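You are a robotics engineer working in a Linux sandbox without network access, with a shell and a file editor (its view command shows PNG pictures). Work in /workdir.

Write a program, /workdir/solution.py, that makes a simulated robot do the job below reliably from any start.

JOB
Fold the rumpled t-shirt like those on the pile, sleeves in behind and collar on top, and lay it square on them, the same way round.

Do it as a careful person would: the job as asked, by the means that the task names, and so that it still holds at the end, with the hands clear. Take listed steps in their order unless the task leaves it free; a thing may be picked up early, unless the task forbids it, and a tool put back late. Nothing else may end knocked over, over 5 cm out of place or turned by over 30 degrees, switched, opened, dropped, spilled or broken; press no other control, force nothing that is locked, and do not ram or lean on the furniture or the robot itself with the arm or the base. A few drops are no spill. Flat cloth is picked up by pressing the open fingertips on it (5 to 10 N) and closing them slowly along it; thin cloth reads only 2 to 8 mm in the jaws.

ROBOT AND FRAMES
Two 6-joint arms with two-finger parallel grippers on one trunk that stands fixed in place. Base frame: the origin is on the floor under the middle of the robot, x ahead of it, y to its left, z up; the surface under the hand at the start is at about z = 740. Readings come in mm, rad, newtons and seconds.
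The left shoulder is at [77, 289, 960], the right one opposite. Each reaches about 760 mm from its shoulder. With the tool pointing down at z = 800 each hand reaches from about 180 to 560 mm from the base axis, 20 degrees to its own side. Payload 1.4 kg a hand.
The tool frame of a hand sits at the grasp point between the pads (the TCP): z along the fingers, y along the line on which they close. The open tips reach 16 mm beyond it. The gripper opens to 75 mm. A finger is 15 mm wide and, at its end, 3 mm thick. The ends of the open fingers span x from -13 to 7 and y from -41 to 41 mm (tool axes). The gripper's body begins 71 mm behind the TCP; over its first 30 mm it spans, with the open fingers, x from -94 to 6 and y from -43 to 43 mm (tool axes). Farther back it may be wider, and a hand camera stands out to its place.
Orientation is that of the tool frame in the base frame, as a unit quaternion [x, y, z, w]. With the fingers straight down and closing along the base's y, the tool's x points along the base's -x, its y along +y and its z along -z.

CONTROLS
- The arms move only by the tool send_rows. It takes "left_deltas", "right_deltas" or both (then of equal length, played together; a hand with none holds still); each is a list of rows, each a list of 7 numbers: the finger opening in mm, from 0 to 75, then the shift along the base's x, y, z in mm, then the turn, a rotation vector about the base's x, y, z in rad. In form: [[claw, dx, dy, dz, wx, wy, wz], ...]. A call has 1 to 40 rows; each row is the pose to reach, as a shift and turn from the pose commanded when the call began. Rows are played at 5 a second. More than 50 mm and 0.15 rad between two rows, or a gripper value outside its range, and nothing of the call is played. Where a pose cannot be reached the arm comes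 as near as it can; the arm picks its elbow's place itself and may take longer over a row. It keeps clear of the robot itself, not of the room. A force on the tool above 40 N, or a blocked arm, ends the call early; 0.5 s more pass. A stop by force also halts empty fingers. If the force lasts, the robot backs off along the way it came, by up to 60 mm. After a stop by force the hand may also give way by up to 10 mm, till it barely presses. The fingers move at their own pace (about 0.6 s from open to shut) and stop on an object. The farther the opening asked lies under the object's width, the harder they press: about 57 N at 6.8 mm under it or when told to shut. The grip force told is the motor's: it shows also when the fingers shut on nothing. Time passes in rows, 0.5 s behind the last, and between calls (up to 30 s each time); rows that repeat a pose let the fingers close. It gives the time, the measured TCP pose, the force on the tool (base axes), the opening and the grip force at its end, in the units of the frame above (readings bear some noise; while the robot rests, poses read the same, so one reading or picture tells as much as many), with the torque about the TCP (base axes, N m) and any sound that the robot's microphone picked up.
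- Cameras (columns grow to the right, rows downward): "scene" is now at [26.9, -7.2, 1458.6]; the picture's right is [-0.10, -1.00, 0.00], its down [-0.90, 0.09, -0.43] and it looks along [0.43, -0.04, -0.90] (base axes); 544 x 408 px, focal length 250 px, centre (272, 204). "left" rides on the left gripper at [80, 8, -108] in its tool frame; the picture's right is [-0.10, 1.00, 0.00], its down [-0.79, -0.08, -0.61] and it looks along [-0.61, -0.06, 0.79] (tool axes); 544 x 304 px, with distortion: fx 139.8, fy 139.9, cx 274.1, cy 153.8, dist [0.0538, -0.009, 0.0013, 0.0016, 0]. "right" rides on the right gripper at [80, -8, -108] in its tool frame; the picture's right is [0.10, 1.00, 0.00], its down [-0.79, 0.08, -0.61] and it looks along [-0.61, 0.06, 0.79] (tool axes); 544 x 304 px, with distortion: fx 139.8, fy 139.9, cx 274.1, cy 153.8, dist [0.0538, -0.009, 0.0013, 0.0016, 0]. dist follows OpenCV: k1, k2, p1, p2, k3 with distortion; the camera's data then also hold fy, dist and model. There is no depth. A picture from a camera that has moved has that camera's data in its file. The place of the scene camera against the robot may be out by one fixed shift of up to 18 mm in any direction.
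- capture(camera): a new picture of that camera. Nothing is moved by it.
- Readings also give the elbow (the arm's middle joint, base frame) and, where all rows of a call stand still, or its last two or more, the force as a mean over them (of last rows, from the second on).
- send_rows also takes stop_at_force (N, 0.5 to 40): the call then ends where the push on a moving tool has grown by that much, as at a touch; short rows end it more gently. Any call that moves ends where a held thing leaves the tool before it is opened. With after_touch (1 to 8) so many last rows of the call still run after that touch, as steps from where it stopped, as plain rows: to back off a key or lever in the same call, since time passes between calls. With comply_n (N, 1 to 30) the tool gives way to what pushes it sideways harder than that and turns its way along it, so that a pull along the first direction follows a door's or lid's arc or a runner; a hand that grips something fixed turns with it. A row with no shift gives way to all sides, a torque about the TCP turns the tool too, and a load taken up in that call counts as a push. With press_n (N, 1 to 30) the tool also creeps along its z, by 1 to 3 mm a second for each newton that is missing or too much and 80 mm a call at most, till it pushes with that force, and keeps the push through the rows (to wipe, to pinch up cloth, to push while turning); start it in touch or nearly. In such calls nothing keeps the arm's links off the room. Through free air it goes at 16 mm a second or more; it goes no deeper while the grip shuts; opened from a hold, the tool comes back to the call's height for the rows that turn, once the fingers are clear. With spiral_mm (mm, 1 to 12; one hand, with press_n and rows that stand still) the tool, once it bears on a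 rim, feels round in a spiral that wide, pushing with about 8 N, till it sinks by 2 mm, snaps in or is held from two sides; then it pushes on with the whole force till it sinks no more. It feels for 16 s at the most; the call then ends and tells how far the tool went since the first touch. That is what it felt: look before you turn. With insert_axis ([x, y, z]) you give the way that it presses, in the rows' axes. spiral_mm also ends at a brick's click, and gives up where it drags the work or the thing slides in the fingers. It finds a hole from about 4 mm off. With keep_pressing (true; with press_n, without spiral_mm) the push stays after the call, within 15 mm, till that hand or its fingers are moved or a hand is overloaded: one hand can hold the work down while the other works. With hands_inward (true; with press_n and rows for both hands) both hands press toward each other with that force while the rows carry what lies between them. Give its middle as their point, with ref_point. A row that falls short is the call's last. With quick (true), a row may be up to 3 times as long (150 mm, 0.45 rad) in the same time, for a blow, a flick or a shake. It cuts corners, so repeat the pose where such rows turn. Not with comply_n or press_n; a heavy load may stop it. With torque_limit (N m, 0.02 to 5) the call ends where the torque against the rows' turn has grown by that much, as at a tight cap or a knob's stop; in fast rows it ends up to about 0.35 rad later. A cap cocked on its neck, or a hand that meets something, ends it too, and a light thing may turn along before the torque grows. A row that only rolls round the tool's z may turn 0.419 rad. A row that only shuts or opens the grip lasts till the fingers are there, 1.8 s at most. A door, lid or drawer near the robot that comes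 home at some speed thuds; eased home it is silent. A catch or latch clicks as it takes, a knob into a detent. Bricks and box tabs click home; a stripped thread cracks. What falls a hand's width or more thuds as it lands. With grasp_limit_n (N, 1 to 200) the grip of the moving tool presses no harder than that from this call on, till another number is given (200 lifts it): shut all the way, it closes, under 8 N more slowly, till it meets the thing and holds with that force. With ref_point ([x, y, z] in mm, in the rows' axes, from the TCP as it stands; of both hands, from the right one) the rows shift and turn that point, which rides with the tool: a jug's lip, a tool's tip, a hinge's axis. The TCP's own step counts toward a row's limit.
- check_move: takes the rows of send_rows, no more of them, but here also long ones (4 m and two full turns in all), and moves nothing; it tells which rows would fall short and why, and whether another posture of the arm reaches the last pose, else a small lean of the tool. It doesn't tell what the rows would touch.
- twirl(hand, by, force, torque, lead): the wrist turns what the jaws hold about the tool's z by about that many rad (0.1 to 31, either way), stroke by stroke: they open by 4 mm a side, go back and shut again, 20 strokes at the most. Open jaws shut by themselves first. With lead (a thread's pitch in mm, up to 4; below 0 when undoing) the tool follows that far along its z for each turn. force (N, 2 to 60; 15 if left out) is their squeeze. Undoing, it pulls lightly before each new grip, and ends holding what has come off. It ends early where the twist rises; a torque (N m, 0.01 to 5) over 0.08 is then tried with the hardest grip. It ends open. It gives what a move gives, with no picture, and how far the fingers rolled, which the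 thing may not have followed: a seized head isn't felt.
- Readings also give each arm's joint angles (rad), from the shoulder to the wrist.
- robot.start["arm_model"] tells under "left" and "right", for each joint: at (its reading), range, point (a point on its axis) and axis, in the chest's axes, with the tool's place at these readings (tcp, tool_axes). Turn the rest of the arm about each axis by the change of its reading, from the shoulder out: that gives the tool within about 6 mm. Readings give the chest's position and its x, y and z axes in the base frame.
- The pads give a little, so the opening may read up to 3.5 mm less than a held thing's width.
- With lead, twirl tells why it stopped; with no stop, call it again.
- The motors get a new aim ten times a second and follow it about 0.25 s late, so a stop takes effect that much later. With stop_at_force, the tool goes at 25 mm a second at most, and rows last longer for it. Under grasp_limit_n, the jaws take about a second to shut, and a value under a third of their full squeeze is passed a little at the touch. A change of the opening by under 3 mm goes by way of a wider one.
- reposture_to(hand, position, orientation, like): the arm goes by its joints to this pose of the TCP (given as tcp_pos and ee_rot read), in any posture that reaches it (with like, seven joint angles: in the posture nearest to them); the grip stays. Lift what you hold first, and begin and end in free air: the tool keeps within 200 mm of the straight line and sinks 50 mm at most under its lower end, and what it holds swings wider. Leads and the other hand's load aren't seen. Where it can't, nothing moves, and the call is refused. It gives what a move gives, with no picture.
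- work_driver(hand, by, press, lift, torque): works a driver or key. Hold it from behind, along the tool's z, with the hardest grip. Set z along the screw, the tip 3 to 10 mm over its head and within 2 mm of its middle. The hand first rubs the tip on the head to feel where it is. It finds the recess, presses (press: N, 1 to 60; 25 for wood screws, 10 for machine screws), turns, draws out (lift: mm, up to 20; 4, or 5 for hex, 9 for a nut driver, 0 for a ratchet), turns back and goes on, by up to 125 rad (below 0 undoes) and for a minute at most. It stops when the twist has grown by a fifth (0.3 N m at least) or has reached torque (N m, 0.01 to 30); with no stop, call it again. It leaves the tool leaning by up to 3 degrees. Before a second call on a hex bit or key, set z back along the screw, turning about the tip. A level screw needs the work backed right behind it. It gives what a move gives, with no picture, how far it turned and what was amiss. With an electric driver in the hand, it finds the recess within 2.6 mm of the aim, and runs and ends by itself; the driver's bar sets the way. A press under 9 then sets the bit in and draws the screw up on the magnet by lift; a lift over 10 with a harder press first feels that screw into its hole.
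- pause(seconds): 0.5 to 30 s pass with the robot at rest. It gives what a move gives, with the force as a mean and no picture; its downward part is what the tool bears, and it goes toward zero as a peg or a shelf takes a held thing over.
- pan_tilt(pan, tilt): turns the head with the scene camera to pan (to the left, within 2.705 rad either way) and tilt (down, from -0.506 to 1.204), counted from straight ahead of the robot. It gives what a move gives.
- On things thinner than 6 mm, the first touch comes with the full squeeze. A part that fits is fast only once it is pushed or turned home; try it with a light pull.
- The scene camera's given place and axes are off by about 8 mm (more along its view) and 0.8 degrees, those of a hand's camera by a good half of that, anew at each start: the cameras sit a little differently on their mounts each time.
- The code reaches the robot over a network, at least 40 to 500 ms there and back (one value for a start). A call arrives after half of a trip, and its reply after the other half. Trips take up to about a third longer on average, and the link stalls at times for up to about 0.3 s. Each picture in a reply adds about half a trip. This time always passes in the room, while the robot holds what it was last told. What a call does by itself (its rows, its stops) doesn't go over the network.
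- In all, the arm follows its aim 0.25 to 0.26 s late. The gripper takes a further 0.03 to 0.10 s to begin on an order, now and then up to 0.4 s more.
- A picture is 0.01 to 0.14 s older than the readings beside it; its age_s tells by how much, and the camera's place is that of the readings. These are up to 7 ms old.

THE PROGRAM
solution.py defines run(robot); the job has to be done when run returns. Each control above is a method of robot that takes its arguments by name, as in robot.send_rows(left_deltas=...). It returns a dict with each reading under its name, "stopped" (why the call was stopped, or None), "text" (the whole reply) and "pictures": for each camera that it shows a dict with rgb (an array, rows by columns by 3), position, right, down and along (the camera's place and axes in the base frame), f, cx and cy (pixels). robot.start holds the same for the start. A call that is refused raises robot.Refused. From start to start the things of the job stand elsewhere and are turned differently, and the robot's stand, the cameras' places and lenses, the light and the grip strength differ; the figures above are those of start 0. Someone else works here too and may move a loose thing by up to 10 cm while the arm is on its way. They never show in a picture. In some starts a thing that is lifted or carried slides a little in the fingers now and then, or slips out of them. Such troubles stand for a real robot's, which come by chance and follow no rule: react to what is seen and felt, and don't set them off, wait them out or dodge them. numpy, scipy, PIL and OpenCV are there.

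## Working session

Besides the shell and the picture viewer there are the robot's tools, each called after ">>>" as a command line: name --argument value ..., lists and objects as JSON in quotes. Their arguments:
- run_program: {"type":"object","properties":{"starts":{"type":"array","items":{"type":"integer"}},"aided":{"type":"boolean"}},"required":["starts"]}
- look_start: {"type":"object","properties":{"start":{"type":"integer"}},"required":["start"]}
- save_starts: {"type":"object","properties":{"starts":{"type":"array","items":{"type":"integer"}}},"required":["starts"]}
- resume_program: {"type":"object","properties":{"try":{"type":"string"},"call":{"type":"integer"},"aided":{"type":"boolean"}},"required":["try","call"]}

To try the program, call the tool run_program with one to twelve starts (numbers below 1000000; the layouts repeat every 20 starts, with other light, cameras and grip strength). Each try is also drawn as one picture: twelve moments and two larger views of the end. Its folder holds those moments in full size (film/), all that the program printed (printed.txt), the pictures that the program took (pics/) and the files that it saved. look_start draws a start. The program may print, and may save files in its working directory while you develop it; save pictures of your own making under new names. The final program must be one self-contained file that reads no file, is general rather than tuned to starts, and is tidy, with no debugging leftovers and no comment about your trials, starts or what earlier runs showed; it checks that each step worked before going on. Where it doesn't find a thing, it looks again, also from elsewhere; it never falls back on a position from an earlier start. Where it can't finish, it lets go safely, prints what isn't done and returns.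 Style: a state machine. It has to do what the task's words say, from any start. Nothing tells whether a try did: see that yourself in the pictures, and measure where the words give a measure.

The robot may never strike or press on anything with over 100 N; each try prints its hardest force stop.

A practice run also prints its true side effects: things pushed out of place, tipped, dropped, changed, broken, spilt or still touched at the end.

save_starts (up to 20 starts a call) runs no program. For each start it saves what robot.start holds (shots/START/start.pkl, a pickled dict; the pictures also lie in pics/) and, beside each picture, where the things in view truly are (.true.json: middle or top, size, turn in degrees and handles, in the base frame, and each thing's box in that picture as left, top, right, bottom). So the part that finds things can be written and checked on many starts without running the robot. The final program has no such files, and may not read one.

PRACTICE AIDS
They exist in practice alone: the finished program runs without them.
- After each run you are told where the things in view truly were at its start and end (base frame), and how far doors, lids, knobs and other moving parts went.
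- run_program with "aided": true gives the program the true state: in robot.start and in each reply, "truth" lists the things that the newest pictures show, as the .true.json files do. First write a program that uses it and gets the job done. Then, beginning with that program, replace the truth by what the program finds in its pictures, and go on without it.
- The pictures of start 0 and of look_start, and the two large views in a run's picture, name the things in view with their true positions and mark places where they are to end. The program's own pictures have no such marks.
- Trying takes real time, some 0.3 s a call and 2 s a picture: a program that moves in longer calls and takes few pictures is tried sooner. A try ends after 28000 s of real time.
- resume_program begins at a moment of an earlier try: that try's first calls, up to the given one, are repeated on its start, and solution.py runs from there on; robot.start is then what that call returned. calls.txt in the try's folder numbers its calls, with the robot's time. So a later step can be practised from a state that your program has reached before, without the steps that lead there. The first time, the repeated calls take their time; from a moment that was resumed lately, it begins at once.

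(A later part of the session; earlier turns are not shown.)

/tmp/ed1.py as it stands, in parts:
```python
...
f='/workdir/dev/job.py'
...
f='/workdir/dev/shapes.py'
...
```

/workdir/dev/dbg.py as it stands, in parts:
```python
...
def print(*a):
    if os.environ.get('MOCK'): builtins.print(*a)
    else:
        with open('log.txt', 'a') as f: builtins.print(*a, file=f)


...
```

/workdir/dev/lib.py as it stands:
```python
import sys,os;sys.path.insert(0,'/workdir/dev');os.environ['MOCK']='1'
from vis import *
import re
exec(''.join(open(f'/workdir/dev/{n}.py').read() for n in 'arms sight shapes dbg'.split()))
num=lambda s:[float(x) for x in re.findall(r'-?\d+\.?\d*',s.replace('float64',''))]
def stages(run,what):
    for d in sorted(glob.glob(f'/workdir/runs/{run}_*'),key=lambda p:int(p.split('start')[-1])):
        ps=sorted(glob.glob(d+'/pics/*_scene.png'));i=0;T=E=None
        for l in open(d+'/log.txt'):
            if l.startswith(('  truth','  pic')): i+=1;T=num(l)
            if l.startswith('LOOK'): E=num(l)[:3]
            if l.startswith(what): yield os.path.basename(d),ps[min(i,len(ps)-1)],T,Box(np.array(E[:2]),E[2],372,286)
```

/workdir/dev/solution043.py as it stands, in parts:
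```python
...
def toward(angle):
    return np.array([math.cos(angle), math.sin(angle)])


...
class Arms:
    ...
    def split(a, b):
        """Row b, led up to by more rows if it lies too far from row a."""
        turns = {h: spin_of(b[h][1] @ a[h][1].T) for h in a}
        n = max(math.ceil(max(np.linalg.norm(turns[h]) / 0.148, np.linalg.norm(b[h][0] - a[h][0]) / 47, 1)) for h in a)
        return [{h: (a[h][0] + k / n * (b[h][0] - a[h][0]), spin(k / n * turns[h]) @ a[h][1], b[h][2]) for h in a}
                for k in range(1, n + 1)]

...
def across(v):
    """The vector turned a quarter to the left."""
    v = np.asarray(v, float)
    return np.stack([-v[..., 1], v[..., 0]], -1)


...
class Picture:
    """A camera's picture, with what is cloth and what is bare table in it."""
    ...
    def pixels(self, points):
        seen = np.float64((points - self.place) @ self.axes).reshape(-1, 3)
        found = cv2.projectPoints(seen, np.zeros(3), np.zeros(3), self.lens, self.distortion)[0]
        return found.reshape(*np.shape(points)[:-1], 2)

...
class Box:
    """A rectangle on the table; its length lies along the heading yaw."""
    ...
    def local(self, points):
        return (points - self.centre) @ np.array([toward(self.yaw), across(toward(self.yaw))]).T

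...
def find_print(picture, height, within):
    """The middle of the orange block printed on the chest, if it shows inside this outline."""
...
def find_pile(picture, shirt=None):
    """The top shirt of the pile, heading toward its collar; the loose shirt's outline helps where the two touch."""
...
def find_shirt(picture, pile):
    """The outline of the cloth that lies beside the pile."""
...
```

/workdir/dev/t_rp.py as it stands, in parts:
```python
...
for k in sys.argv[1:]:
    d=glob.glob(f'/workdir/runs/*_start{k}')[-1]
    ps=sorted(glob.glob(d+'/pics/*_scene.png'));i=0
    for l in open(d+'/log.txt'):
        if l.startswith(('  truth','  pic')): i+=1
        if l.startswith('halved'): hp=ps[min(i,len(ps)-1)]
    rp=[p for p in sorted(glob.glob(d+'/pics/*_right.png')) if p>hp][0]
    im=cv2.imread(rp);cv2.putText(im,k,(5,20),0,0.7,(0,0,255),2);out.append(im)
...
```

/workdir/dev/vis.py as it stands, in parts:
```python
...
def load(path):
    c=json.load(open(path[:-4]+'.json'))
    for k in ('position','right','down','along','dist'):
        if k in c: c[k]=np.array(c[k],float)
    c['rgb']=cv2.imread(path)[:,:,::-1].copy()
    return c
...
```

View /workdir/view/rp.png

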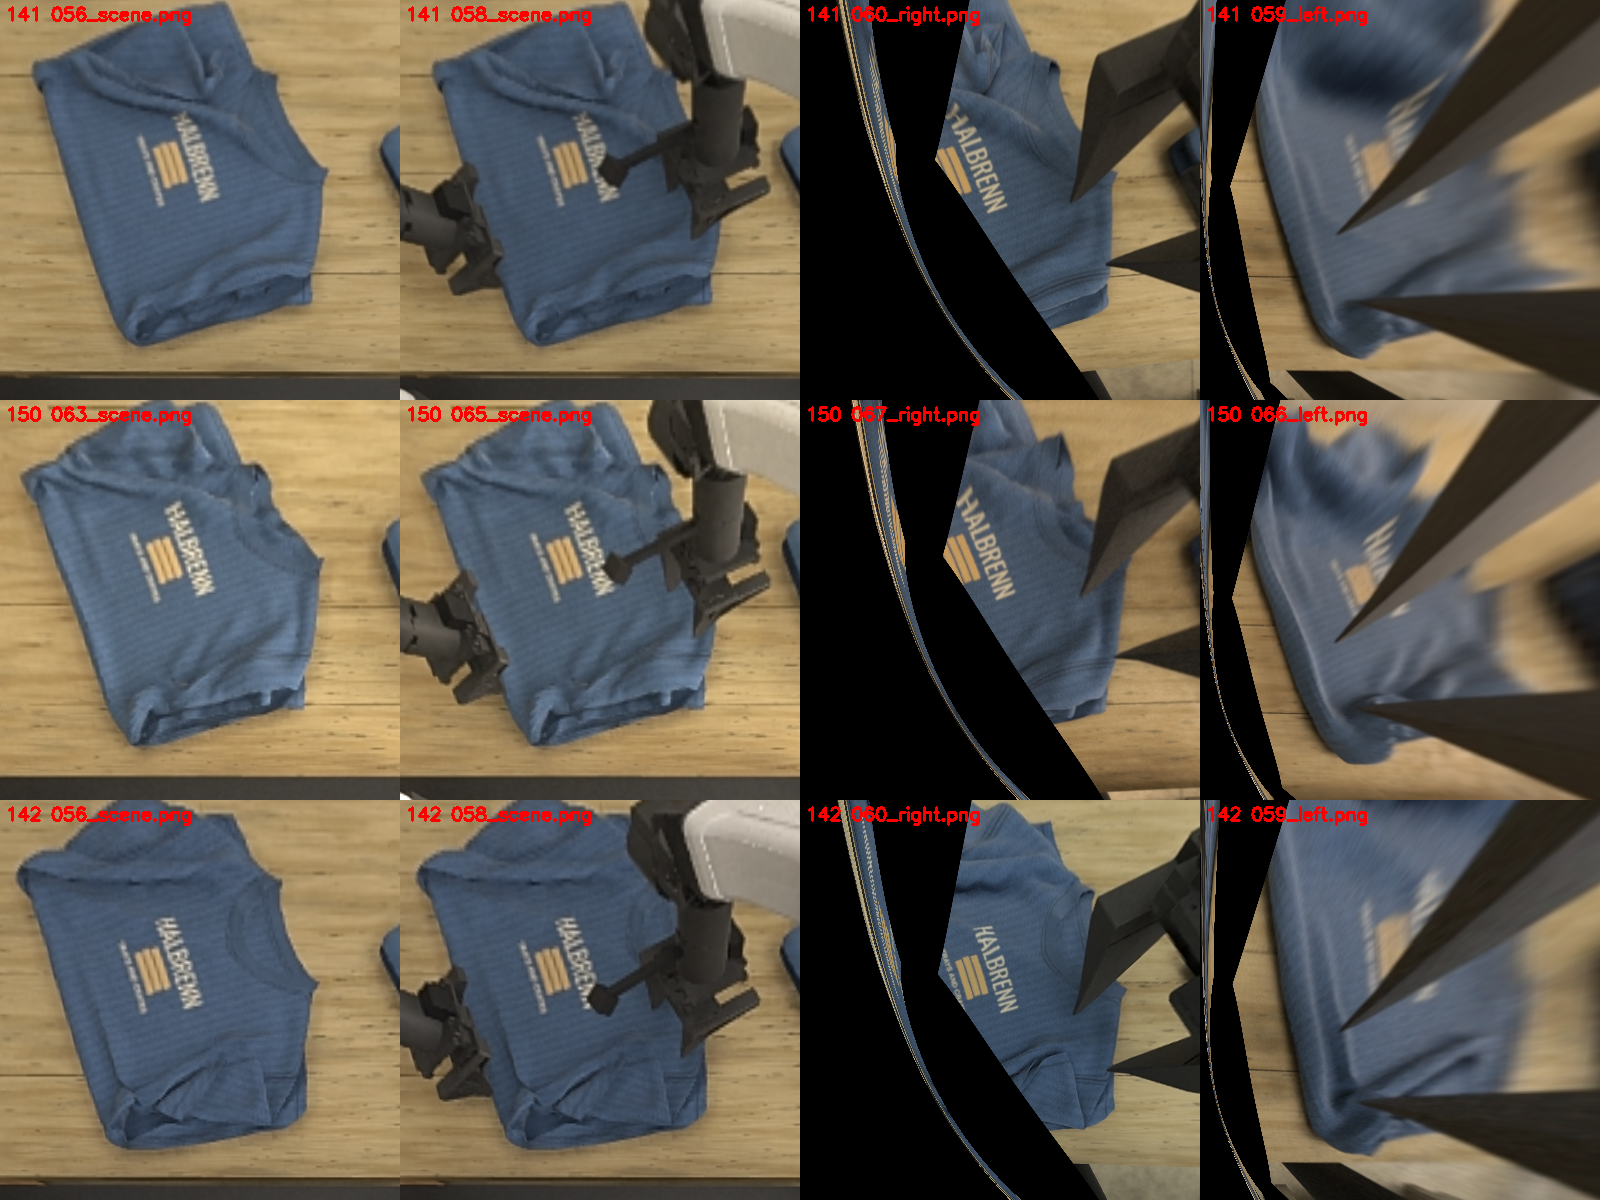

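```bash
cd /workdir/dev; sed -e "s/_right.png/_left.png/" t_rp.py > t_lp.py; python3 t_lp.py 141 150 130 139 159 138 142 155 154; cp ../view/rp.png ../view/lp.png
cat > t_dome.py <<'EOF'
from lib import *
out=[]
for k in sys.argv[1:]:
    d=glob.glob(f'/workdir/runs/*_start{k}')[-1]
    ps=sorted(glob.glob(d+'/pics/*_scene.png'));i=0;S=[];hp=None
    for l in open(d+'/log.txt'):
        if l.startswith(('  truth','  pic')): i+=1;T=l
        if l.startswith('LAY'): S.append(ps[i])
        if l.startswith('halved') and hp is None: hp=ps[min(i,len(ps)-1)];print(k,T[:140])
    X,Y=np.meshgrid(np.arange(840,180,-2.4),np.arange(500,-140,-2.4),indexing='ij');P=np.dstack([X,Y,X*0+744])
    row=[]
    for p in S[-2:]+[hp]:
        pic=Picture(load(p));px=np.float32(pic.pixels(P))
        im=cv2.remap(pic.rgb[...,::-1].copy(),px,None,cv2.INTER_CUBIC);cv2.putText(im,k,(5,20),0,0.6,(0,0,255),2);row.append(im)
    out.append(np.hstack(row))
cv2.imwrite('/workdir/view/rp.png',np.vstack([np.hstack(out[i:i+2]) for i in range(0,len(out),2)]))
EOF
python3 t_dome.py 141 150 139 159 138 145 142 155 154 152
```

```text
141   truth [[720, 114, 742], [299, -17, 742], [309, 61, 750], [692, 195, 751]] neck [561, 9, 742] top 788.0 corners [[741, 107, 749], [649, 389
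150   truth [[727, 118, 742], [287, -17, 744], [316, 35, 748], [670, 190, 745]] neck [562, 4, 746] top 791.0 corners [[741, 120, 742], [622, 394
139   truth [[734, 114, 742], [314, -19, 742], [310, 35, 756], [682, 204, 745]] neck [560, -3, 744] top 791.0 corners [[747, 117, 742], [630, 39
159   truth [[697, 102, 742], [290, -13, 754], [306, 23, 764], [670, 229, 745]] neck [574, -3, 742] top 786.0 corners [[725, 88, 753], [660, 384
138   truth [[728, 120, 742], [313, 4, 741], [308, 39, 758], [724, 231, 741]] neck [565, 20, 743] top 790.0 corners [[741, 118, 745], [626, 401,
145   truth [[726, 120, 746], [330, -9, 744], [329, 40, 745], [721, 205, 745]] neck [565, -8, 742] top 781.0 corners [[753, 124, 742], [664, 388
142   truth [[705, 90, 742], [291, -2, 744], [355, 45, 751], [695, 217, 741]] neck [548, 6, 742] top 783.0 corners [[718, 88, 742], [628, 394, 7
155   truth [[726, 111, 742], [293, 2, 741], [297, 22, 759], [697, 216, 745]] neck [570, -6, 742] top 786.0 corners [[740, 110, 742], [662, 399,
154   truth [[728, 113, 742], [296, 1, 750], [315, 50, 745], [742, 193, 746]] neck [553, -4, 742] top 780.0 corners [[741, 112, 743], [646, 399,
152   truth [[726, 109, 742], [289, 7, 741], [344, 58, 750], [705, 230, 741]] neck [523, 17, 742] top 783.0 corners [[731, 107, 753], [649, 396,
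```

View /workdir/view/lp.png

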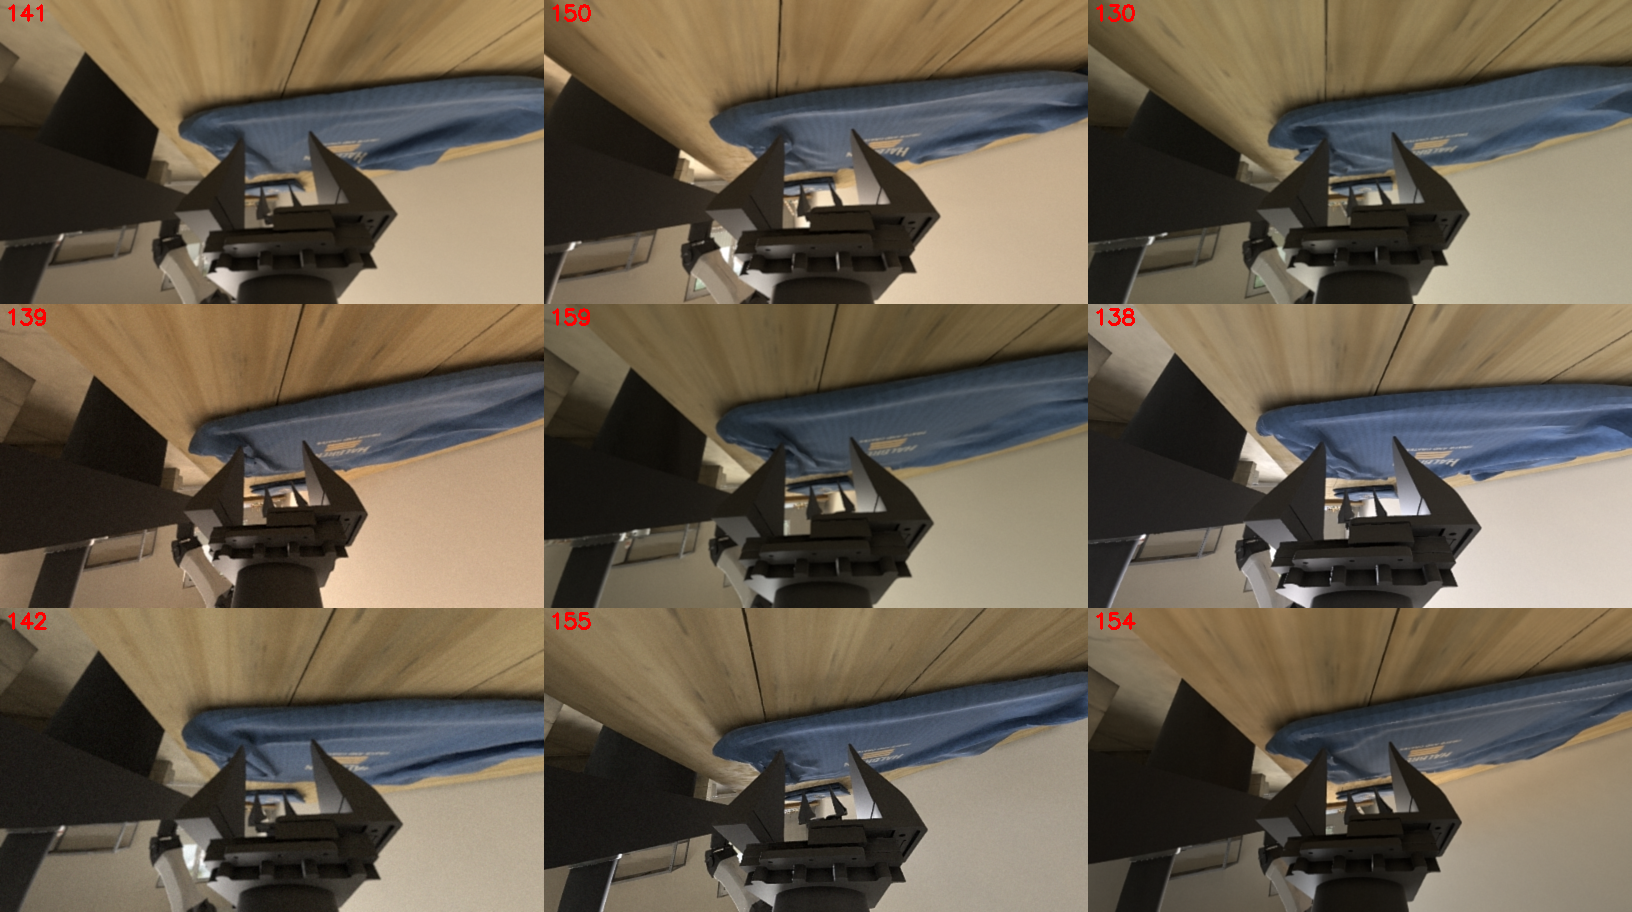

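View /workdir/view/rp.png

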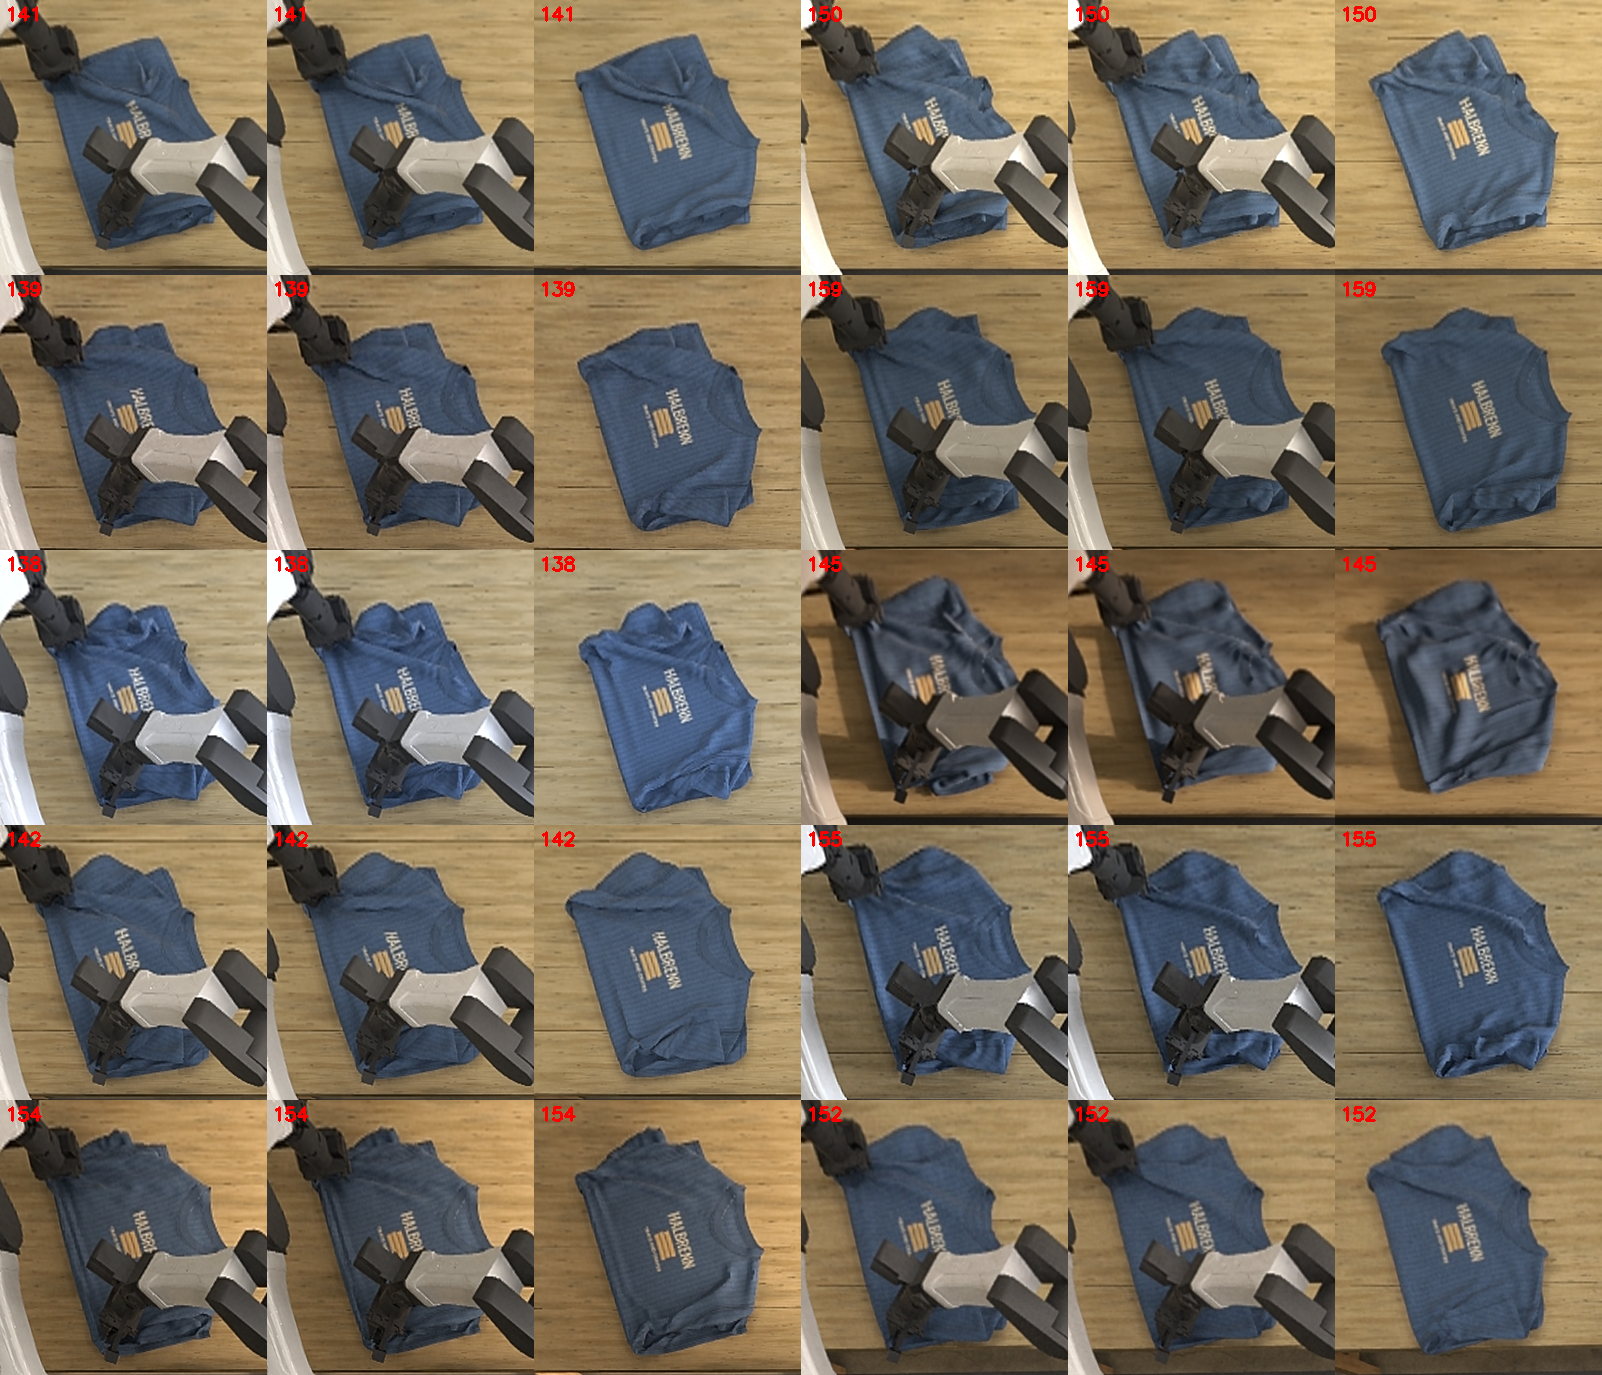

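```bash
cd /workdir/dev; cat > t_ph.py <<'EOF'
from lib import *
import builtins
def quiet(f,*a):
    global print
    p=print;print=lambda *a:None
    try: return f(*a)
    finally: print=p
def hover(d):
    """the scene picture before take_up and the hand pictures at it"""
    fs=sorted(glob.glob(d+'/pics/*.png'));names=[os.path.basename(f)[4:-4] for f in fs]
    idx=[i for i in range(len(fs)-3) if names[i:i+4]==['scene','scene','left','right']]
    for i in idx[::-1]:
        pic=Picture(load(fs[i+3]))
        if pic.place[1]>0: return fs[i],fs[i+2],fs[i+3]
def height(view,pic,mid,off):
    best=[]
    u,v=np.meshgrid(np.arange(-45,75,2.),np.arange(-75,75,2.),indexing='ij');B=Box(mid,-1.3,0,0)
    base=mid+u[...,None]*toward(-1.3)+v[...,None]*across(toward(-1.3));P=np.dstack([base,u*0+748])
    A=cv2.remap(view.tint,np.float32(view.pixels(P)),None,cv2.INTER_LINEAR);A=np.clip(-A,0,1)
    U,V=np.meshgrid(np.arange(-75,105,2.),np.arange(-105,105,2.),indexing='ij');big=np.dstack([mid+U[...,None]*toward(-1.3)+V[...,None]*across(toward(-1.3)),U*0+748])
    for h in range(-10,75,3):
        Q=view.place+(big-view.place)*(view.place[2]-740-h)/(view.place[2]-748)-[*off,0]
        px=np.float32(pic.pixels(Q));Bm=np.clip(-cv2.remap(pic.tint,px,None,cv2.INTER_LINEAR),0,1);Bm=cv2.GaussianBlur(Bm,(0,0),1.3)
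        r=cv2.matchTemplate(Bm,A,cv2.TM_CCOEFF_NORMED);best.append((r.max(),h,2*(np.array(np.unravel_index(r.argmax(),r.shape))-15)))
    return max(best,key=lambda b:b[0])
if __name__=='__main__':
  for run in sys.argv[1:]:
    for d in sorted(glob.glob(f'/workdir/runs/{run}_*'),key=lambda p:int(p.split('start')[-1])):
        H=hover(d)
        if not H: continue
        view=Picture(load(H[0]));shirt=find_shirt(view,find_pile(view));mid=find_print(view,8,shirt);ups=[];g=[0,0,0,0,0]
        if os.path.exists(d+'/log.txt'):
            for l in open(d+'/log.txt'):
                if l.startswith('halved'): ups=[]
                if l.startswith('up r'): ups.append(num(l)[9])
                if l.startswith('  reg r'): g=num(l)
        hv=quiet(find_halved,view,shirt,-1.32);e=hv.fold.local(shirt);lt=e[np.abs(e[:,1]-74)<30];
        b=height(view,Picture(load(H[2])),mid,g[:2])
        print(d[-3:],'h',b[1],'r %.2f'%b[0],b[2],'match',g[4],ups,'print',int(hv.print_ahead),'tip',np.int_(hv.collar_tip),'ltip',int(lt[:,0].max()),'near',int(e[(e[:,0]<60),1].min()),'far',int(e[(e[:,0]<30),1].max()))
EOF
python3 t_ph.py 036 037 041 042 043 | sort -k3 -n; ls -ld --time-style=full-iso ../runs/037* ../runs/038* ../runs/039* ../runs/040* | tail -5; ls -l --time-style=full-iso ../runs/038*/ ../runs/039*/ ../runs/040*/ | cut -c30-
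```

```text
113 h -10 r 0.95 [ 16 -10] match 1.0 [8.0] print 179 tip [ 391 -114] ltip 402 near -236 far 270
123 h -10 r 0.95 [18  0] match 1.0 [6.8] print 157 tip [ 369 -102] ltip 385 near -233 far 248
129 h -10 r 0.97 [ 4 -8] match 1.0 [5.9] print 154 tip [364 -56] ltip 336 near -243 far 221
137 h -10 r 0.97 [  4 -16] match 1.0 [6.7] print 146 tip [363 -91] ltip 349 near -248 far 237
142 h -10 r 0.96 [10 -8] match 1.0 [7.7] print 144 tip [371 -86] ltip 363 near -250 far 220
148 h -10 r 0.96 [10 -2] match 1.0 [4.7] print 155 tip [364 -73] ltip 331 near -231 far 204
149 h -10 r 0.96 [16 -4] match 1.0 [6.8] print 150 tip [368 -79] ltip 370 near -223 far 216
156 h -10 r 0.73 [-8 24] match 0.88 [2.6, 5.0] print 125 tip [320 -72] ltip 322 near -223 far 207
158 h -10 r 0.87 [-4 -2] match 0.73 [5.2] print 143 tip [355 -46] ltip 341 near -217 far 210
163 h -10 r 0.96 [  0 -12] match 0 [] print 153 tip [369 -80] ltip 375 near -244 far 228
164 h -10 r 0.96 [ 10 -14] match 0 [] print 164 tip [386 -55] ltip 367 near -239 far 225
168 h -10 r 0.96 [ -4 -30] match 0 [] print 148 tip [366 -87] ltip 362 near -233 far 240
169 h -10 r 0.96 [-4 -4] match 0 [] print 145 tip [363 -86] ltip 373 near -233 far 234
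127 h -7 r 0.74 [-14 -10] match 0.77 [7.7] print 138 tip [356 -71] ltip 331 near -242 far 209
128 h -7 r 0.95 [ 2 -6] match 1.0 [5.8] print 145 tip [364 -40] ltip 360 near -218 far 233
124 h -4 r 0.98 [10  0] match 1.0 [7.0] print 165 tip [378 -97] ltip 393 near -213 far 236
152 h -4 r 0.95 [-12  -6] match 1.0 [8.2] print 153 tip [360 -88] ltip 356 near -260 far 218
153 h -4 r 0.94 [-4 -4] match 0.6 [5.3] print 159 tip [369 -85] ltip 354 near -241 far 186
171 h -4 r 0.87 [ 0 -2] match 0 [] print 140 tip [362 -33] ltip 363 near -227 far 217
136 h -1 r 0.95 [0 6] match 1.0 [5.7] print 151 tip [368 -69] ltip 353 near -230 far 233
143 h -1 r 0.95 [14  8] match 1.0 [7.7] print 151 tip [372 -46] ltip 364 near -213 far 238
154 h -1 r 0.96 [2 4] match 1.0 [8.5] print 156 tip [374 -76] ltip 377 near -242 far 227
166 h -1 r 0.80 [  4 -14] match 0 [] print 138 tip [358 -38] ltip 336 near -252 far 222
126 h 2 r 0.81 [-10  10] match 0.77 [5.2] print 144 tip [370 -57] ltip 358 near -259 far 224
133 h 2 r 0.96 [ 8 -6] match 1.0 [6.5] print 160 tip [382 -88] ltip 386 near -244 far 244
134 h 2 r 0.97 [ 8 -4] match 1.0 [7.0] print 152 tip [367 -84] ltip 350 near -234 far 243
144 h 2 r 0.96 [8 4] match 1.0 [6.5] print 147 tip [ 352 -104] ltip 367 near -226 far 231
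116 h 5 r 0.95 [6 0] match 1.0 [5.1] print 166 tip [378 -63] ltip 376 near -231 far 224
146 h 5 r 0.92 [-4 10] match 0.66 [5.4] print 145 tip [363 -45] ltip 345 near -242 far 223
167 h 5 r 0.82 [-30 -18] match 0 [] print 147 tip [362 -96] ltip 366 near -246 far 237
114 h 8 r 0.96 [-4  4] match 1.0 [7.8] print 160 tip [379 -77] ltip 369 near -239 far 231
122 h 8 r 0.96 [0 6] match 1.0 [7.2] print 160 tip [379 -98] ltip 383 near -221 far 237
131 h 8 r 0.96 [4 4] match 1.0 [5.6] print 147 tip [369 -90] ltip 369 near -232 far 214
151 h 8 r 0.95 [-8  0] match 1.0 [8.0] print 148 tip [367 -70] ltip 345 near -239 far 221
157 h 8 r 0.96 [10 -2] match 1.0 [6.7] print 140 tip [360 -91] ltip 353 near -239 far 223
132 h 11 r 0.94 [ -6 -12] match 0.59 [6.7] print 148 tip [372 -81] ltip 361 near -245 far 227
115 h 14 r 0.97 [-4  4] match 1.0 [7.2] print 173 tip [386 -93] ltip 395 near -228 far 235
135 h 14 r 0.92 [-8 -6] match 0.56 [5.9] print 152 tip [378 -72] ltip 366 near -251 far 240
141 h 14 r 0.80 [-22  -4] match 0.7 [3.4, 5.0] print 155 tip [373 -76] ltip 343 near -247 far 206
150 h 14 r 0.90 [-2  6] match 0.75 [4.4, 5.7] print 154 tip [372 -79] ltip 342 near -256 far 198
160 h 14 r 0.93 [10 -6] match 0 [] print 145 tip [366 -77] ltip 347 near -260 far 202
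170 h 14 r 0.81 [-30   6] match 0 [] print 150 tip [373 -84] ltip 355 near -241 far 231
162 h 17 r 0.98 [  6 -14] match 0 [] print 160 tip [382 -96] ltip 389 near -248 far 244
130 h 20 r 0.87 [-8  6] match 0.88 [4.3, 5.0] print 149 tip [368 -73] ltip 351 near -248 far 221
165 h 20 r 0.95 [  2 -16] match 0 [] print 158 tip [376 -80] ltip 377 near -238 far 227
138 h 23 r 0.88 [-12  16] match 0.72 [5.9] print 146 tip [361 -59] ltip 328 near -241 far 200
140 h 23 r 0.96 [2 8] match 1.0 [5.7] print 161 tip [376 -91] ltip 358 near -235 far 226
147 h 23 r 0.96 [-18  -2] match 1.0 [6.0] print 163 tip [385 -70] ltip 347 near -248 far 206
155 h 23 r 0.96 [-8 -6] match 1.0 [8.6] print 161 tip [385 -75] ltip 372 near -258 far 225
139 h 26 r 0.93 [4 0] match 0.59 [4.3, 6.8] print 149 tip [365 -79] ltip 356 near -240 far 206
145 h 26 r 0.81 [-16  18] match 0.7 [6.1] print 150 tip [380 -62] ltip 356 near -229 far 211
119 h 29 r 0.93 [-10   4] match 0.97 [4.3, 5.8] print 162 tip [382 -82] ltip 380 near -251 far 233
125 h 29 r 0.93 [-10  10] match 0.87 [6.6] print 159 tip [377 -74] ltip 351 near -243 far 218
161 h 29 r 0.89 [-16  26] match 0 [] print 159 tip [382 -74] ltip 348 near -261 far 194
159 h 38 r 0.93 [-2  6] match 0.65 [4.1, 7.8] print 153 tip [380 -64] ltip 369 near -254 far 230
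halved [440.6 305.1] -1.28 stray 0.8 print 125 collar [320.8   1.3] 0 0
halved [470.8 312.6] -1.28 stray 0.8 print 160 collar [379.  -24.4] 0 0
halved [487.2 314.1] -1.31 stray 0.5 print 144 collar [370.4  16.2] 0 0
halved [456.6 321.1] -1.27 stray 1.1 print 153 collar [380.    9.5] 0 0
halved [481.1 321.9] -1.28 stray 0.7 print 159 collar [377.1  -0.8] 0 0
halved [429.8 323.4] -1.32 stray 0.4 print 145 collar [364.1  33.4] 0 0
halved [454.1 323.4] -1.3 stray 0.8 print 140 collar [360.1 -17.3] 0 0
halved [468.2 323.7] -1.3 stray 0.6 print 152 collar [378.    1.8] 0 0
halved [451.6 323.9] -1.32 stray 0.8 print 155 collar [364.2   0.1] 0 0
halved [446.  324.4] -1.27 stray 1.3 print 149 collar [368.5   1. ] 0 0
halved [448.6 325.7] -1.31 stray 0.4 print 160 collar [379.7  -3.4] 0 0
halved [455.8 327.7] -1.33 stray 0.9 print 148 collar [367.1   3.6] 0 0
halved [460.1 330.9] -1.24 stray 0.4 print 150 collar [373.2 -10.5] 0 0
halved [478.3 331.5] -1.28 stray 0.6 print 162 collar [382.5  -8.3] 0 0
halved [433.5 331.8] -1.28 stray 0.7 print 146 collar [361.7  14.1] 0 0
halved [442.7 332.3] -1.28 stray 0.8 print 149 collar [365.   -5.9] 0 0
halved [437.7 332.7] -1.27 stray 0.7 print 143 collar [355.4  27.1] 0 0
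halved [437.4 332.9] -1.27 stray 0.6 print 151 collar [368.3   4. ] 0 0
halved [444.4 334.8] -1.27 stray 0.4 print 156 collar [374.8  -2.4] 0 0
halved [469.7 336.5] -1.3 stray 0.7 print 161 collar [385.2  -2. ] 0 0
halved [457.  337.3] -1.33 stray 0.3 print 153 collar [369.4  -6.8] 0 0
halved [467.8 337.4] -1.29 stray 0.4 print 138 collar [356.7   2.4] 0 0
halved [463.1 337.8] -1.32 stray 0.5 print 147 collar [352.9 -30.7] 0 0
halved [449.4 338.2] -1.29 stray 0.6 print 145 collar [363.8  28.4] 0 0
halved [446.  339.5] -1.33 stray 0.6 print 145 collar [363.3 -13. ] 0 0
halved [453.8 341.3] -1.35 stray 0.6 print 154 collar [364.1  17.8] 0 0
halved [435.1 341.6] -1.24 stray 2.1 print 166 collar [378.6  10. ] 0 0
halved [472.1 341.8] -1.34 stray 0.3 print 148 collar [366.3 -13.5] 0 0
halved [479.6 342.1] -1.28 stray 0.5 print 147 collar [362.9 -22.1] 0 0
halved [466.  342.5] -1.27 stray 0.5 print 155 collar [373.8  -2.2] 0 0
halved [462.2 344. ] -1.31 stray 1.0 print 140 collar [362.9  40.9] 0 0
halved [468.4 345. ] -1.28 stray 1.0 print 150 collar [380.1  11.1] 0 0
halved [452.2 345.8] -1.3 stray 0.5 print 152 collar [367.9 -10.1] 0 0
halved [465.9 347.5] -1.22 stray 0.6 print 154 collar [372.8  -5.2] 0 0
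halved [469.2 349.3] -1.33 stray 0.6 print 146 collar [363.8 -17.2] 0 0
halved [474.2 349.4] -1.31 stray 0.7 print 138 collar [358.9  35.8] 0 0
halved [442.6 349.7] -1.34 stray 1.5 print 150 collar [368.4  -5.4] 0 0
halved [454.7 350.4] -1.33 stray 0.7 print 164 collar [386.9  18. ] 0 0
halved [453.7 352.7] -1.31 stray 1.0 print 163 collar [385.1   3.8] 0 0
halved [465.3 353.8] -1.33 stray 0.5 print 179 collar [391.2 -40.1] 0 0
halved [410.2 354.4] -1.3 stray 1.3 print 151 collar [372.7  27.1] 0 0
halved [410.9 355.2] -1.33 stray 1.2 print 165 collar [378.8 -23.6] 0 0
halved [452.3 355.2] -1.3 stray 0.6 print 148 collar [372.1  -7.9] 0 0
halved [460.9 358.6] -1.28 stray 0.5 print 144 collar [371.3 -12.2] 0 0
halved [451.1 358.7] -1.32 stray 0.7 print 160 collar [382.  -14.2] 0 0
halved [453.  358.7] -1.28 stray 0.8 print 159 collar [382.4  -0.3] 0 0
halved [449.7 359.4] -1.29 stray 0.4 print 160 collar [382.8 -22.3] 0 0
halved [454.2 359.6] -1.28 stray 0.4 print 173 collar [386.6 -19.4] 0 0
halved [434.8 362.1] -1.28 stray 1.2 print 161 collar [376.8 -17.2] 0 0
halved [472.3 363.5] -1.27 stray 0.4 print 145 collar [367.   -3.6] 0 0
halved [444.  364.6] -1.22 stray 0.8 print 147 collar [369.8 -16.7] 0 0
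halved [470.2 364.8] -1.31 stray 0.6 print 153 collar [360.3 -14.6] 0 0
halved [429.3 365.7] -1.31 stray 0.7 print 157 collar [369.9 -28.6] 0 0
halved [463.6 366. ] -1.3 stray 0.4 print 158 collar [376.2  -6.2] 0 0
halved [438.9 368.1] -1.14 stray 4.7 print 159 collar [369.6 -11.8] 0 0
drwxr-xr-x 4 agent agent 4096 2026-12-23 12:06:46.919739911 +0000 ../runs/037_start134
drwxr-xr-x 4 agent agent 4096 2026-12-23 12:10:09.763730801 +0000 ../runs/037_start135
drwxr-xr-x 4 agent agent 4096 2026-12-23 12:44:27.123638408 +0000 ../runs/038_start131
drwxr-xr-x 4 agent agent 4096 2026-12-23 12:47:52.039629205 +0000 ../runs/039_start131
drwxr-xr-x 4 agent agent 4096 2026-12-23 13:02:38.887589378 +0000 ../runs/040_start131


784 1970-01-01 00:00:00.000000000 +0000 calls.txt
096 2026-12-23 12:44:27.115638408 +0000 film
282 1970-01-01 00:00:00.000000000 +0000 film.png
194 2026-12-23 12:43:43.487640367 +0000 log.txt
096 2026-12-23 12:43:43.190033796 +0000 pics
  0 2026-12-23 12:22:17.597171478 +0000 printed.txt
956 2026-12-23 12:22:17.305719908 +0000 solution.py



290 1970-01-01 00:00:00.000000000 +0000 calls.txt
096 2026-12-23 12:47:52.023629206 +0000 film
126 1970-01-01 00:00:00.000000000 +0000 film.png
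427 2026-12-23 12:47:01.387269816 +0000 log.txt
096 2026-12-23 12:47:01.351906074 +0000 pics
  0 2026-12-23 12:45:41.127462098 +0000 printed.txt
479 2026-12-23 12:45:40.811122377 +0000 solution.py



778 1970-01-01 00:00:00.000000000 +0000 calls.txt
096 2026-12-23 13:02:38.879589378 +0000 film
387 1970-01-01 00:00:00.000000000 +0000 film.png
900 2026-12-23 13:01:19.179592957 +0000 log.txt
096 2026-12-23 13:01:18.888735917 +0000 pics
  0 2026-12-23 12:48:58.313625739 +0000 printed.txt
339 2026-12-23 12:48:58.001246634 +0000 solution.py
```

```bash
cd /workdir/runs; ls 041_start141/film; cat 041_start141/calls.txt | cut -c1-150 | sed -n 30,62p; cat ../dev/e.py; nproc; python3 - <<'EOF'
import cv2,glob,numpy as np
out=[]
for k in ('041_start141','042_start150','043_start170'):
    fs=sorted(glob.glob(f'/workdir/runs/{k}/film/*'));print(len(fs),cv2.imread(fs[0]).shape)
    out.append(np.hstack([cv2.resize(cv2.imread(f),(480,360)) for f in fs[4:8]]))
cv2.imwrite('/workdir/view/rp.png',np.vstack(out))
EOF
```

```text
00_0s.png
01_10s.png
02_32s.png
03_42s.png
04_68s.png
05_83s.png
06_102s.png
07_119s.png
08_137s.png
09_161s.png
10_170s.png
11_185s.png
30 67.7 s send_rows
31 67.8 s capture
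32 72.8 s send_rows
33 77.5 s send_rows
34 77.7 s capture
35 79.4 s send_rows
36 80.9 s send_rows
37 83.0 s send_rows
38 86.4 s send_rows
39 86.5 s capture
40 91.2 s send_rows
41 96.1 s send_rows
42 96.9 s send_rows
43 98.3 s send_rows
44 101.8 s send_rows
45 101.9 s capture
46 106.5 s send_rows
47 106.7 s capture
48 106.9 s capture
49 107.1 s capture
50 108.6 s send_rows
51 119.3 s send_rows
52 121.2 s send_rows
53 122.8 s send_rows
54 124.3 s send_rows
55 130.1 s send_rows
56 131.6 s send_rows
57 134.9 s send_rows
58 137.2 s send_rows
59 137.3 s capture
60 142.1 s send_rows
61 145.6 s send_rows
62 149.2 s send_rows
V = {}
def variant(robot):
    print('VAR', layout(robot), V)
2
12 (400, 640, 3)
12 (400, 640, 3)
12 (400, 640, 3)
```

View /workdir/view/rp.png

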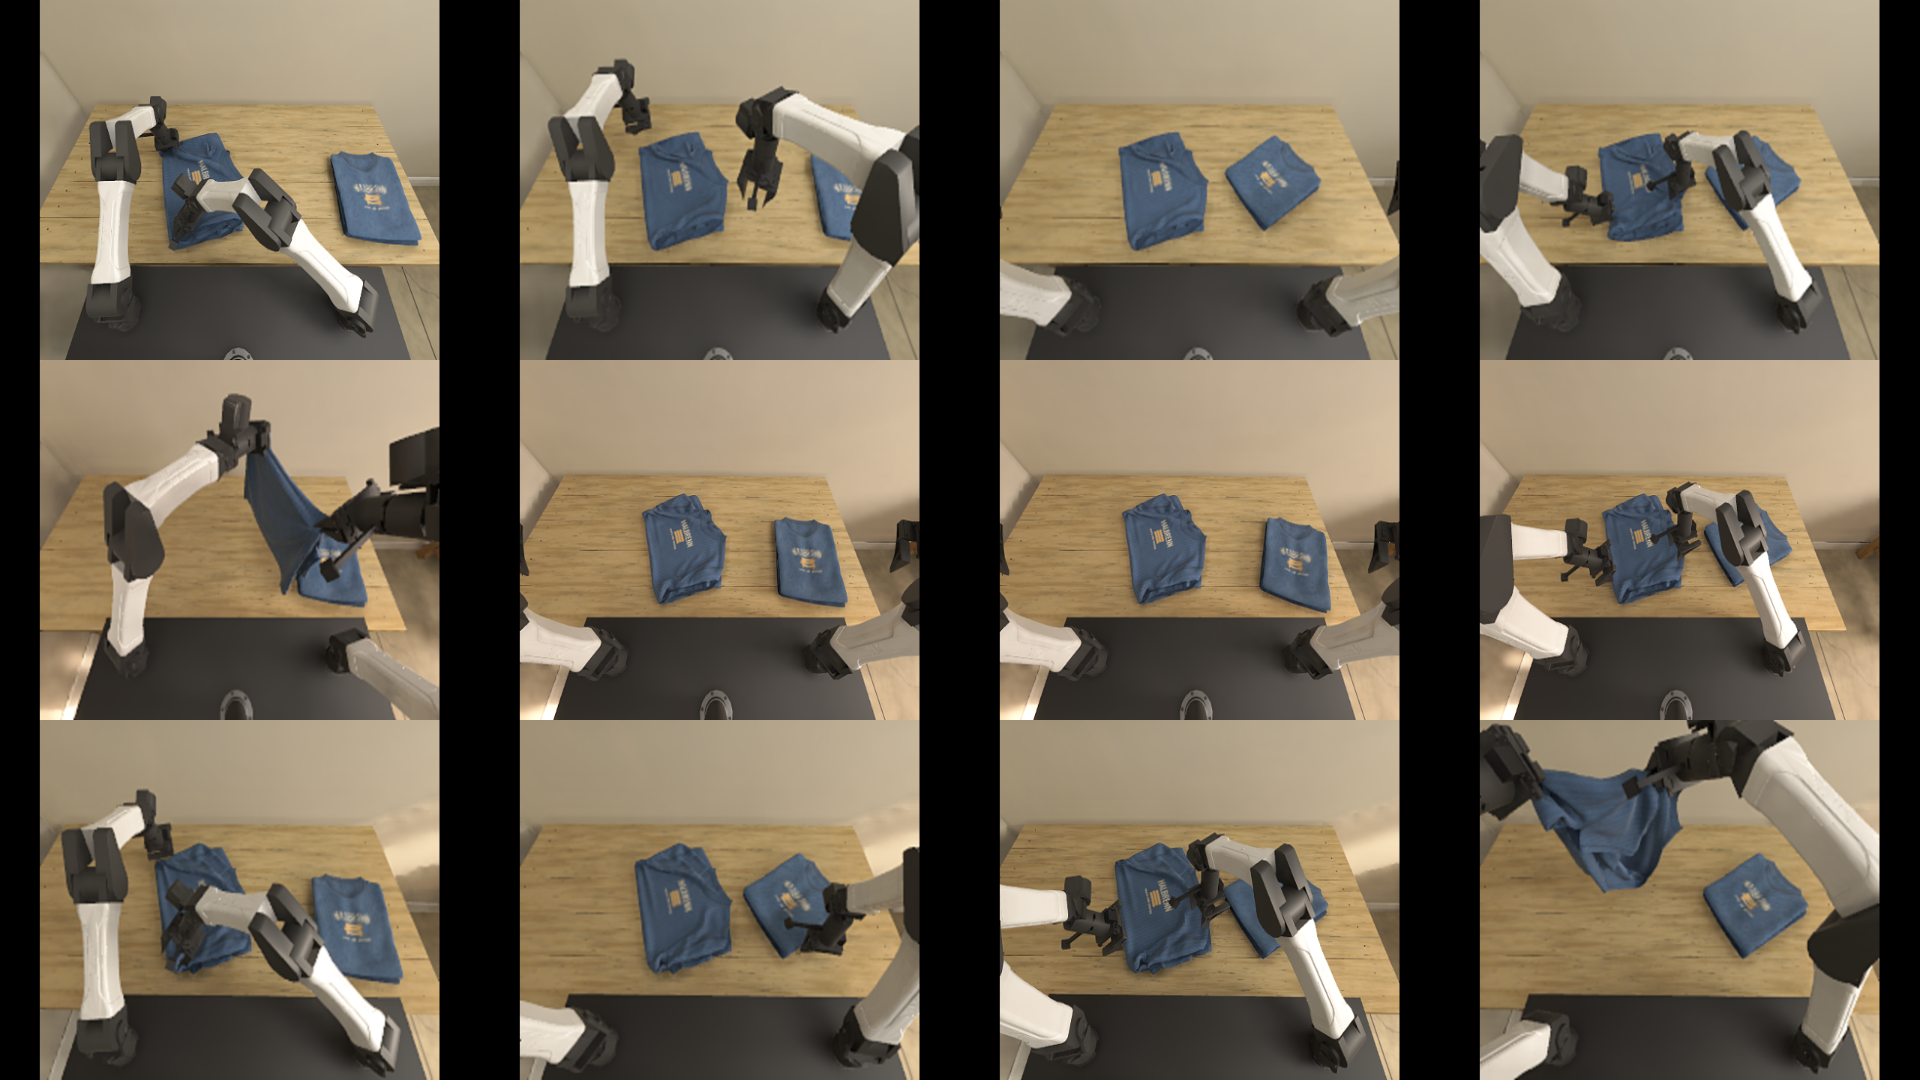

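```bash
cd /workdir; cat dev/mkx.sh; grep -h "mounts" runs/041_start141/log.txt runs/042_start150/log.txt runs/037_start130/log.txt; for k in 042_start150 037_start130; do grep "reg " runs/$k/log.txt | tail -2; sed -n '40,58p' runs/$k/calls.txt | tr '\n' ';'; echo; done; sed -n '36,52p' runs/043_start170/calls.txt | tr '\n' ';'; cat dev/mock.py
```

```text
cd /workdir; (cat dev/arms.py dev/sight.py dev/shapes.py dev/dbg.py dev/e.py dev/job.py dev/$1.py; python3 - $2 <<'P'
import sys,re
o={}
for l in open(f'runs/{sys.argv[1]}/log.txt'):
    if l.startswith('  reg'): o[{'l':'left','r':'right'}[l[6]]]=[float(x) for x in re.findall(r'-?\d+\.?\d*',l)][:2]
print('OFF =',o)
P
) > solution.py; python3 -m py_compile solution.py; tail -1 solution.py; date
mounts {'left': array([-4. , -4.5, -1. ]), 'right': array([-2.,  2., -2.])}
mounts {'left': array([-7.5, -0.5,  0. ]), 'right': array([ 6.5,  0. , -2. ])}
mounts {'left': array([-1. ,  1.5, -4. ]), 'right': array([ 1.5,  4. , -4.5])}
  reg l [15.7 11.5] [19.3 11.7] 0.93
  reg r [7.6 3.9] [ 5.8 -5.4] 0.75
40 97.4 s send_rows;41 99.9 s send_rows;42 100.7 s send_rows;43 102.2 s send_rows;44 105.4 s send_rows;45 105.6 s capture;46 110.4 s send_rows;47 114.1 s send_rows;48 114.9 s send_rows;49 116.3 s send_rows;50 119.6 s send_rows;51 119.7 s capture;52 124.1 s send_rows;53 124.3 s capture;54 124.5 s capture;55 124.8 s capture;56 126.9 s send_rows;57 132.3 s send_rows;58 133.4 s send_rows;
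  reg l [-2.9 -8.9] [ 4.6 -7. ] 0.86
  reg r [-12.6 -14.7] [-15.7 -23.2] 0.88
40 103.3 s send_rows;41 105.8 s send_rows;42 106.7 s send_rows;43 108.2 s send_rows;44 111.3 s send_rows;45 111.4 s capture;46 116.4 s send_rows;47 120.1 s send_rows;48 120.9 s send_rows;49 122.4 s send_rows;50 125.7 s send_rows;51 125.8 s capture;52 130.2 s send_rows;53 130.4 s capture;54 130.6 s capture;55 130.8 s capture;56 132.5 s send_rows;57 142.6 s send_rows;58 144.0 s send_rows;
36 94.7 s send_rows;37 94.8 s capture;38 99.7 s send_rows;39 103.5 s send_rows;40 104.3 s send_rows;41 105.8 s send_rows;42 108.9 s send_rows;43 109.1 s capture;44 113.7 s send_rows;45 113.9 s capture;46 114.2 s capture;47 114.5 s capture;48 116.4 s send_rows;49 127.1 s send_rows;50 128.6 s send_rows;51 130.2 s send_rows;52 131.7 s send_rows;# replays the scene pictures of an earlier run by state, to check reach, jumps and gaps
import os,pickle,json,sys,importlib.util,glob,numpy as np
sys.path.insert(0,'/workdir/dev')
from vis import load
from scipy.spatial.transform import Rotation as R
class Robot:
    class Refused(Exception): pass
    def __init__(s,k):
        s.start=pickle.load(open(f'/workdir/shots/{k}/start.pkl','rb'));s.t=0;s.now=dict(s.start);s.S=sorted(glob.glob(f'/workdir/runs/017_start{k}/pics/*scene.png'));s.n={}
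    def send_rows(s,**k):
        for h in('left','right'):
            if h+'_deltas' in k:
                a=np.array([[0]*7]+k[h+'_deltas']);d=np.linalg.norm(np.diff(a[:,1:4],axis=0),axis=1).max();n=len(a)-1
                if d>(150 if k.get('quick') else 50): print('TOO FAST',d)
                s.now[h+'_tcp_pos']=list(s.now[h+'_tcp_pos']+a[-1,1:4]);s.now[h+'_ee_rot']=list((R.from_rotvec(a[-1,4:])*R.from_quat(s.now[h+'_ee_rot'])).as_quat());s.now[h+'_opening']=max(5,a[-1,0])
        s.t+=n*0.2+0.5
        return {**s.now,'time_s':round(s.t,1)}
    def capture(s,camera):
        if camera!='scene': return s.now
        f=sys._getframe()
        while f.f_back.f_code.co_name!='run': f=f.f_back
        st=f.f_code.co_name;i=s.n[st]=s.n.get(st,-1)+1
        L=dict(survey=[1],spread=[1,4],take_seams=[4],halve=[6],fetch_pile=[8],take_up=[8],brush_sleeve=[8],lay_on_pile=[-2],inspect=[-2],return_pile=[-1,1]).get(st,[-2])
        return {**s.now,'pictures':{'scene':load(s.S[L[min(i,len(L)-1)]])}}
    def __getattr__(s,n): return lambda **k:s.now
for k in sys.argv[1:]:
    sp=importlib.util.spec_from_file_location('s','/workdir/solution.py');m=importlib.util.module_from_spec(sp);sys.modules['s']=m;sp.loader.exec_module(m)
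    look=m.Skills.look
    def look2(s):
        p=s.pile;look(s)
        if sys._getframe(1).f_code.co_name=='fetch_pile':
            s.pile=p
    m.Skills.look=look2;lay=m.Job.lay_on_pile
    def lay_on_pile(s):
        if os.environ.get('P'): x,y,a=eval(os.environ['P']);s.pile=m.Box(np.array([x,y],float),a,372,286)
        return lay(s)
    m.Job.lay_on_pile=lay_on_pile
    r=Robot(int(k));m.run(r);print('TIME',r.t)
```

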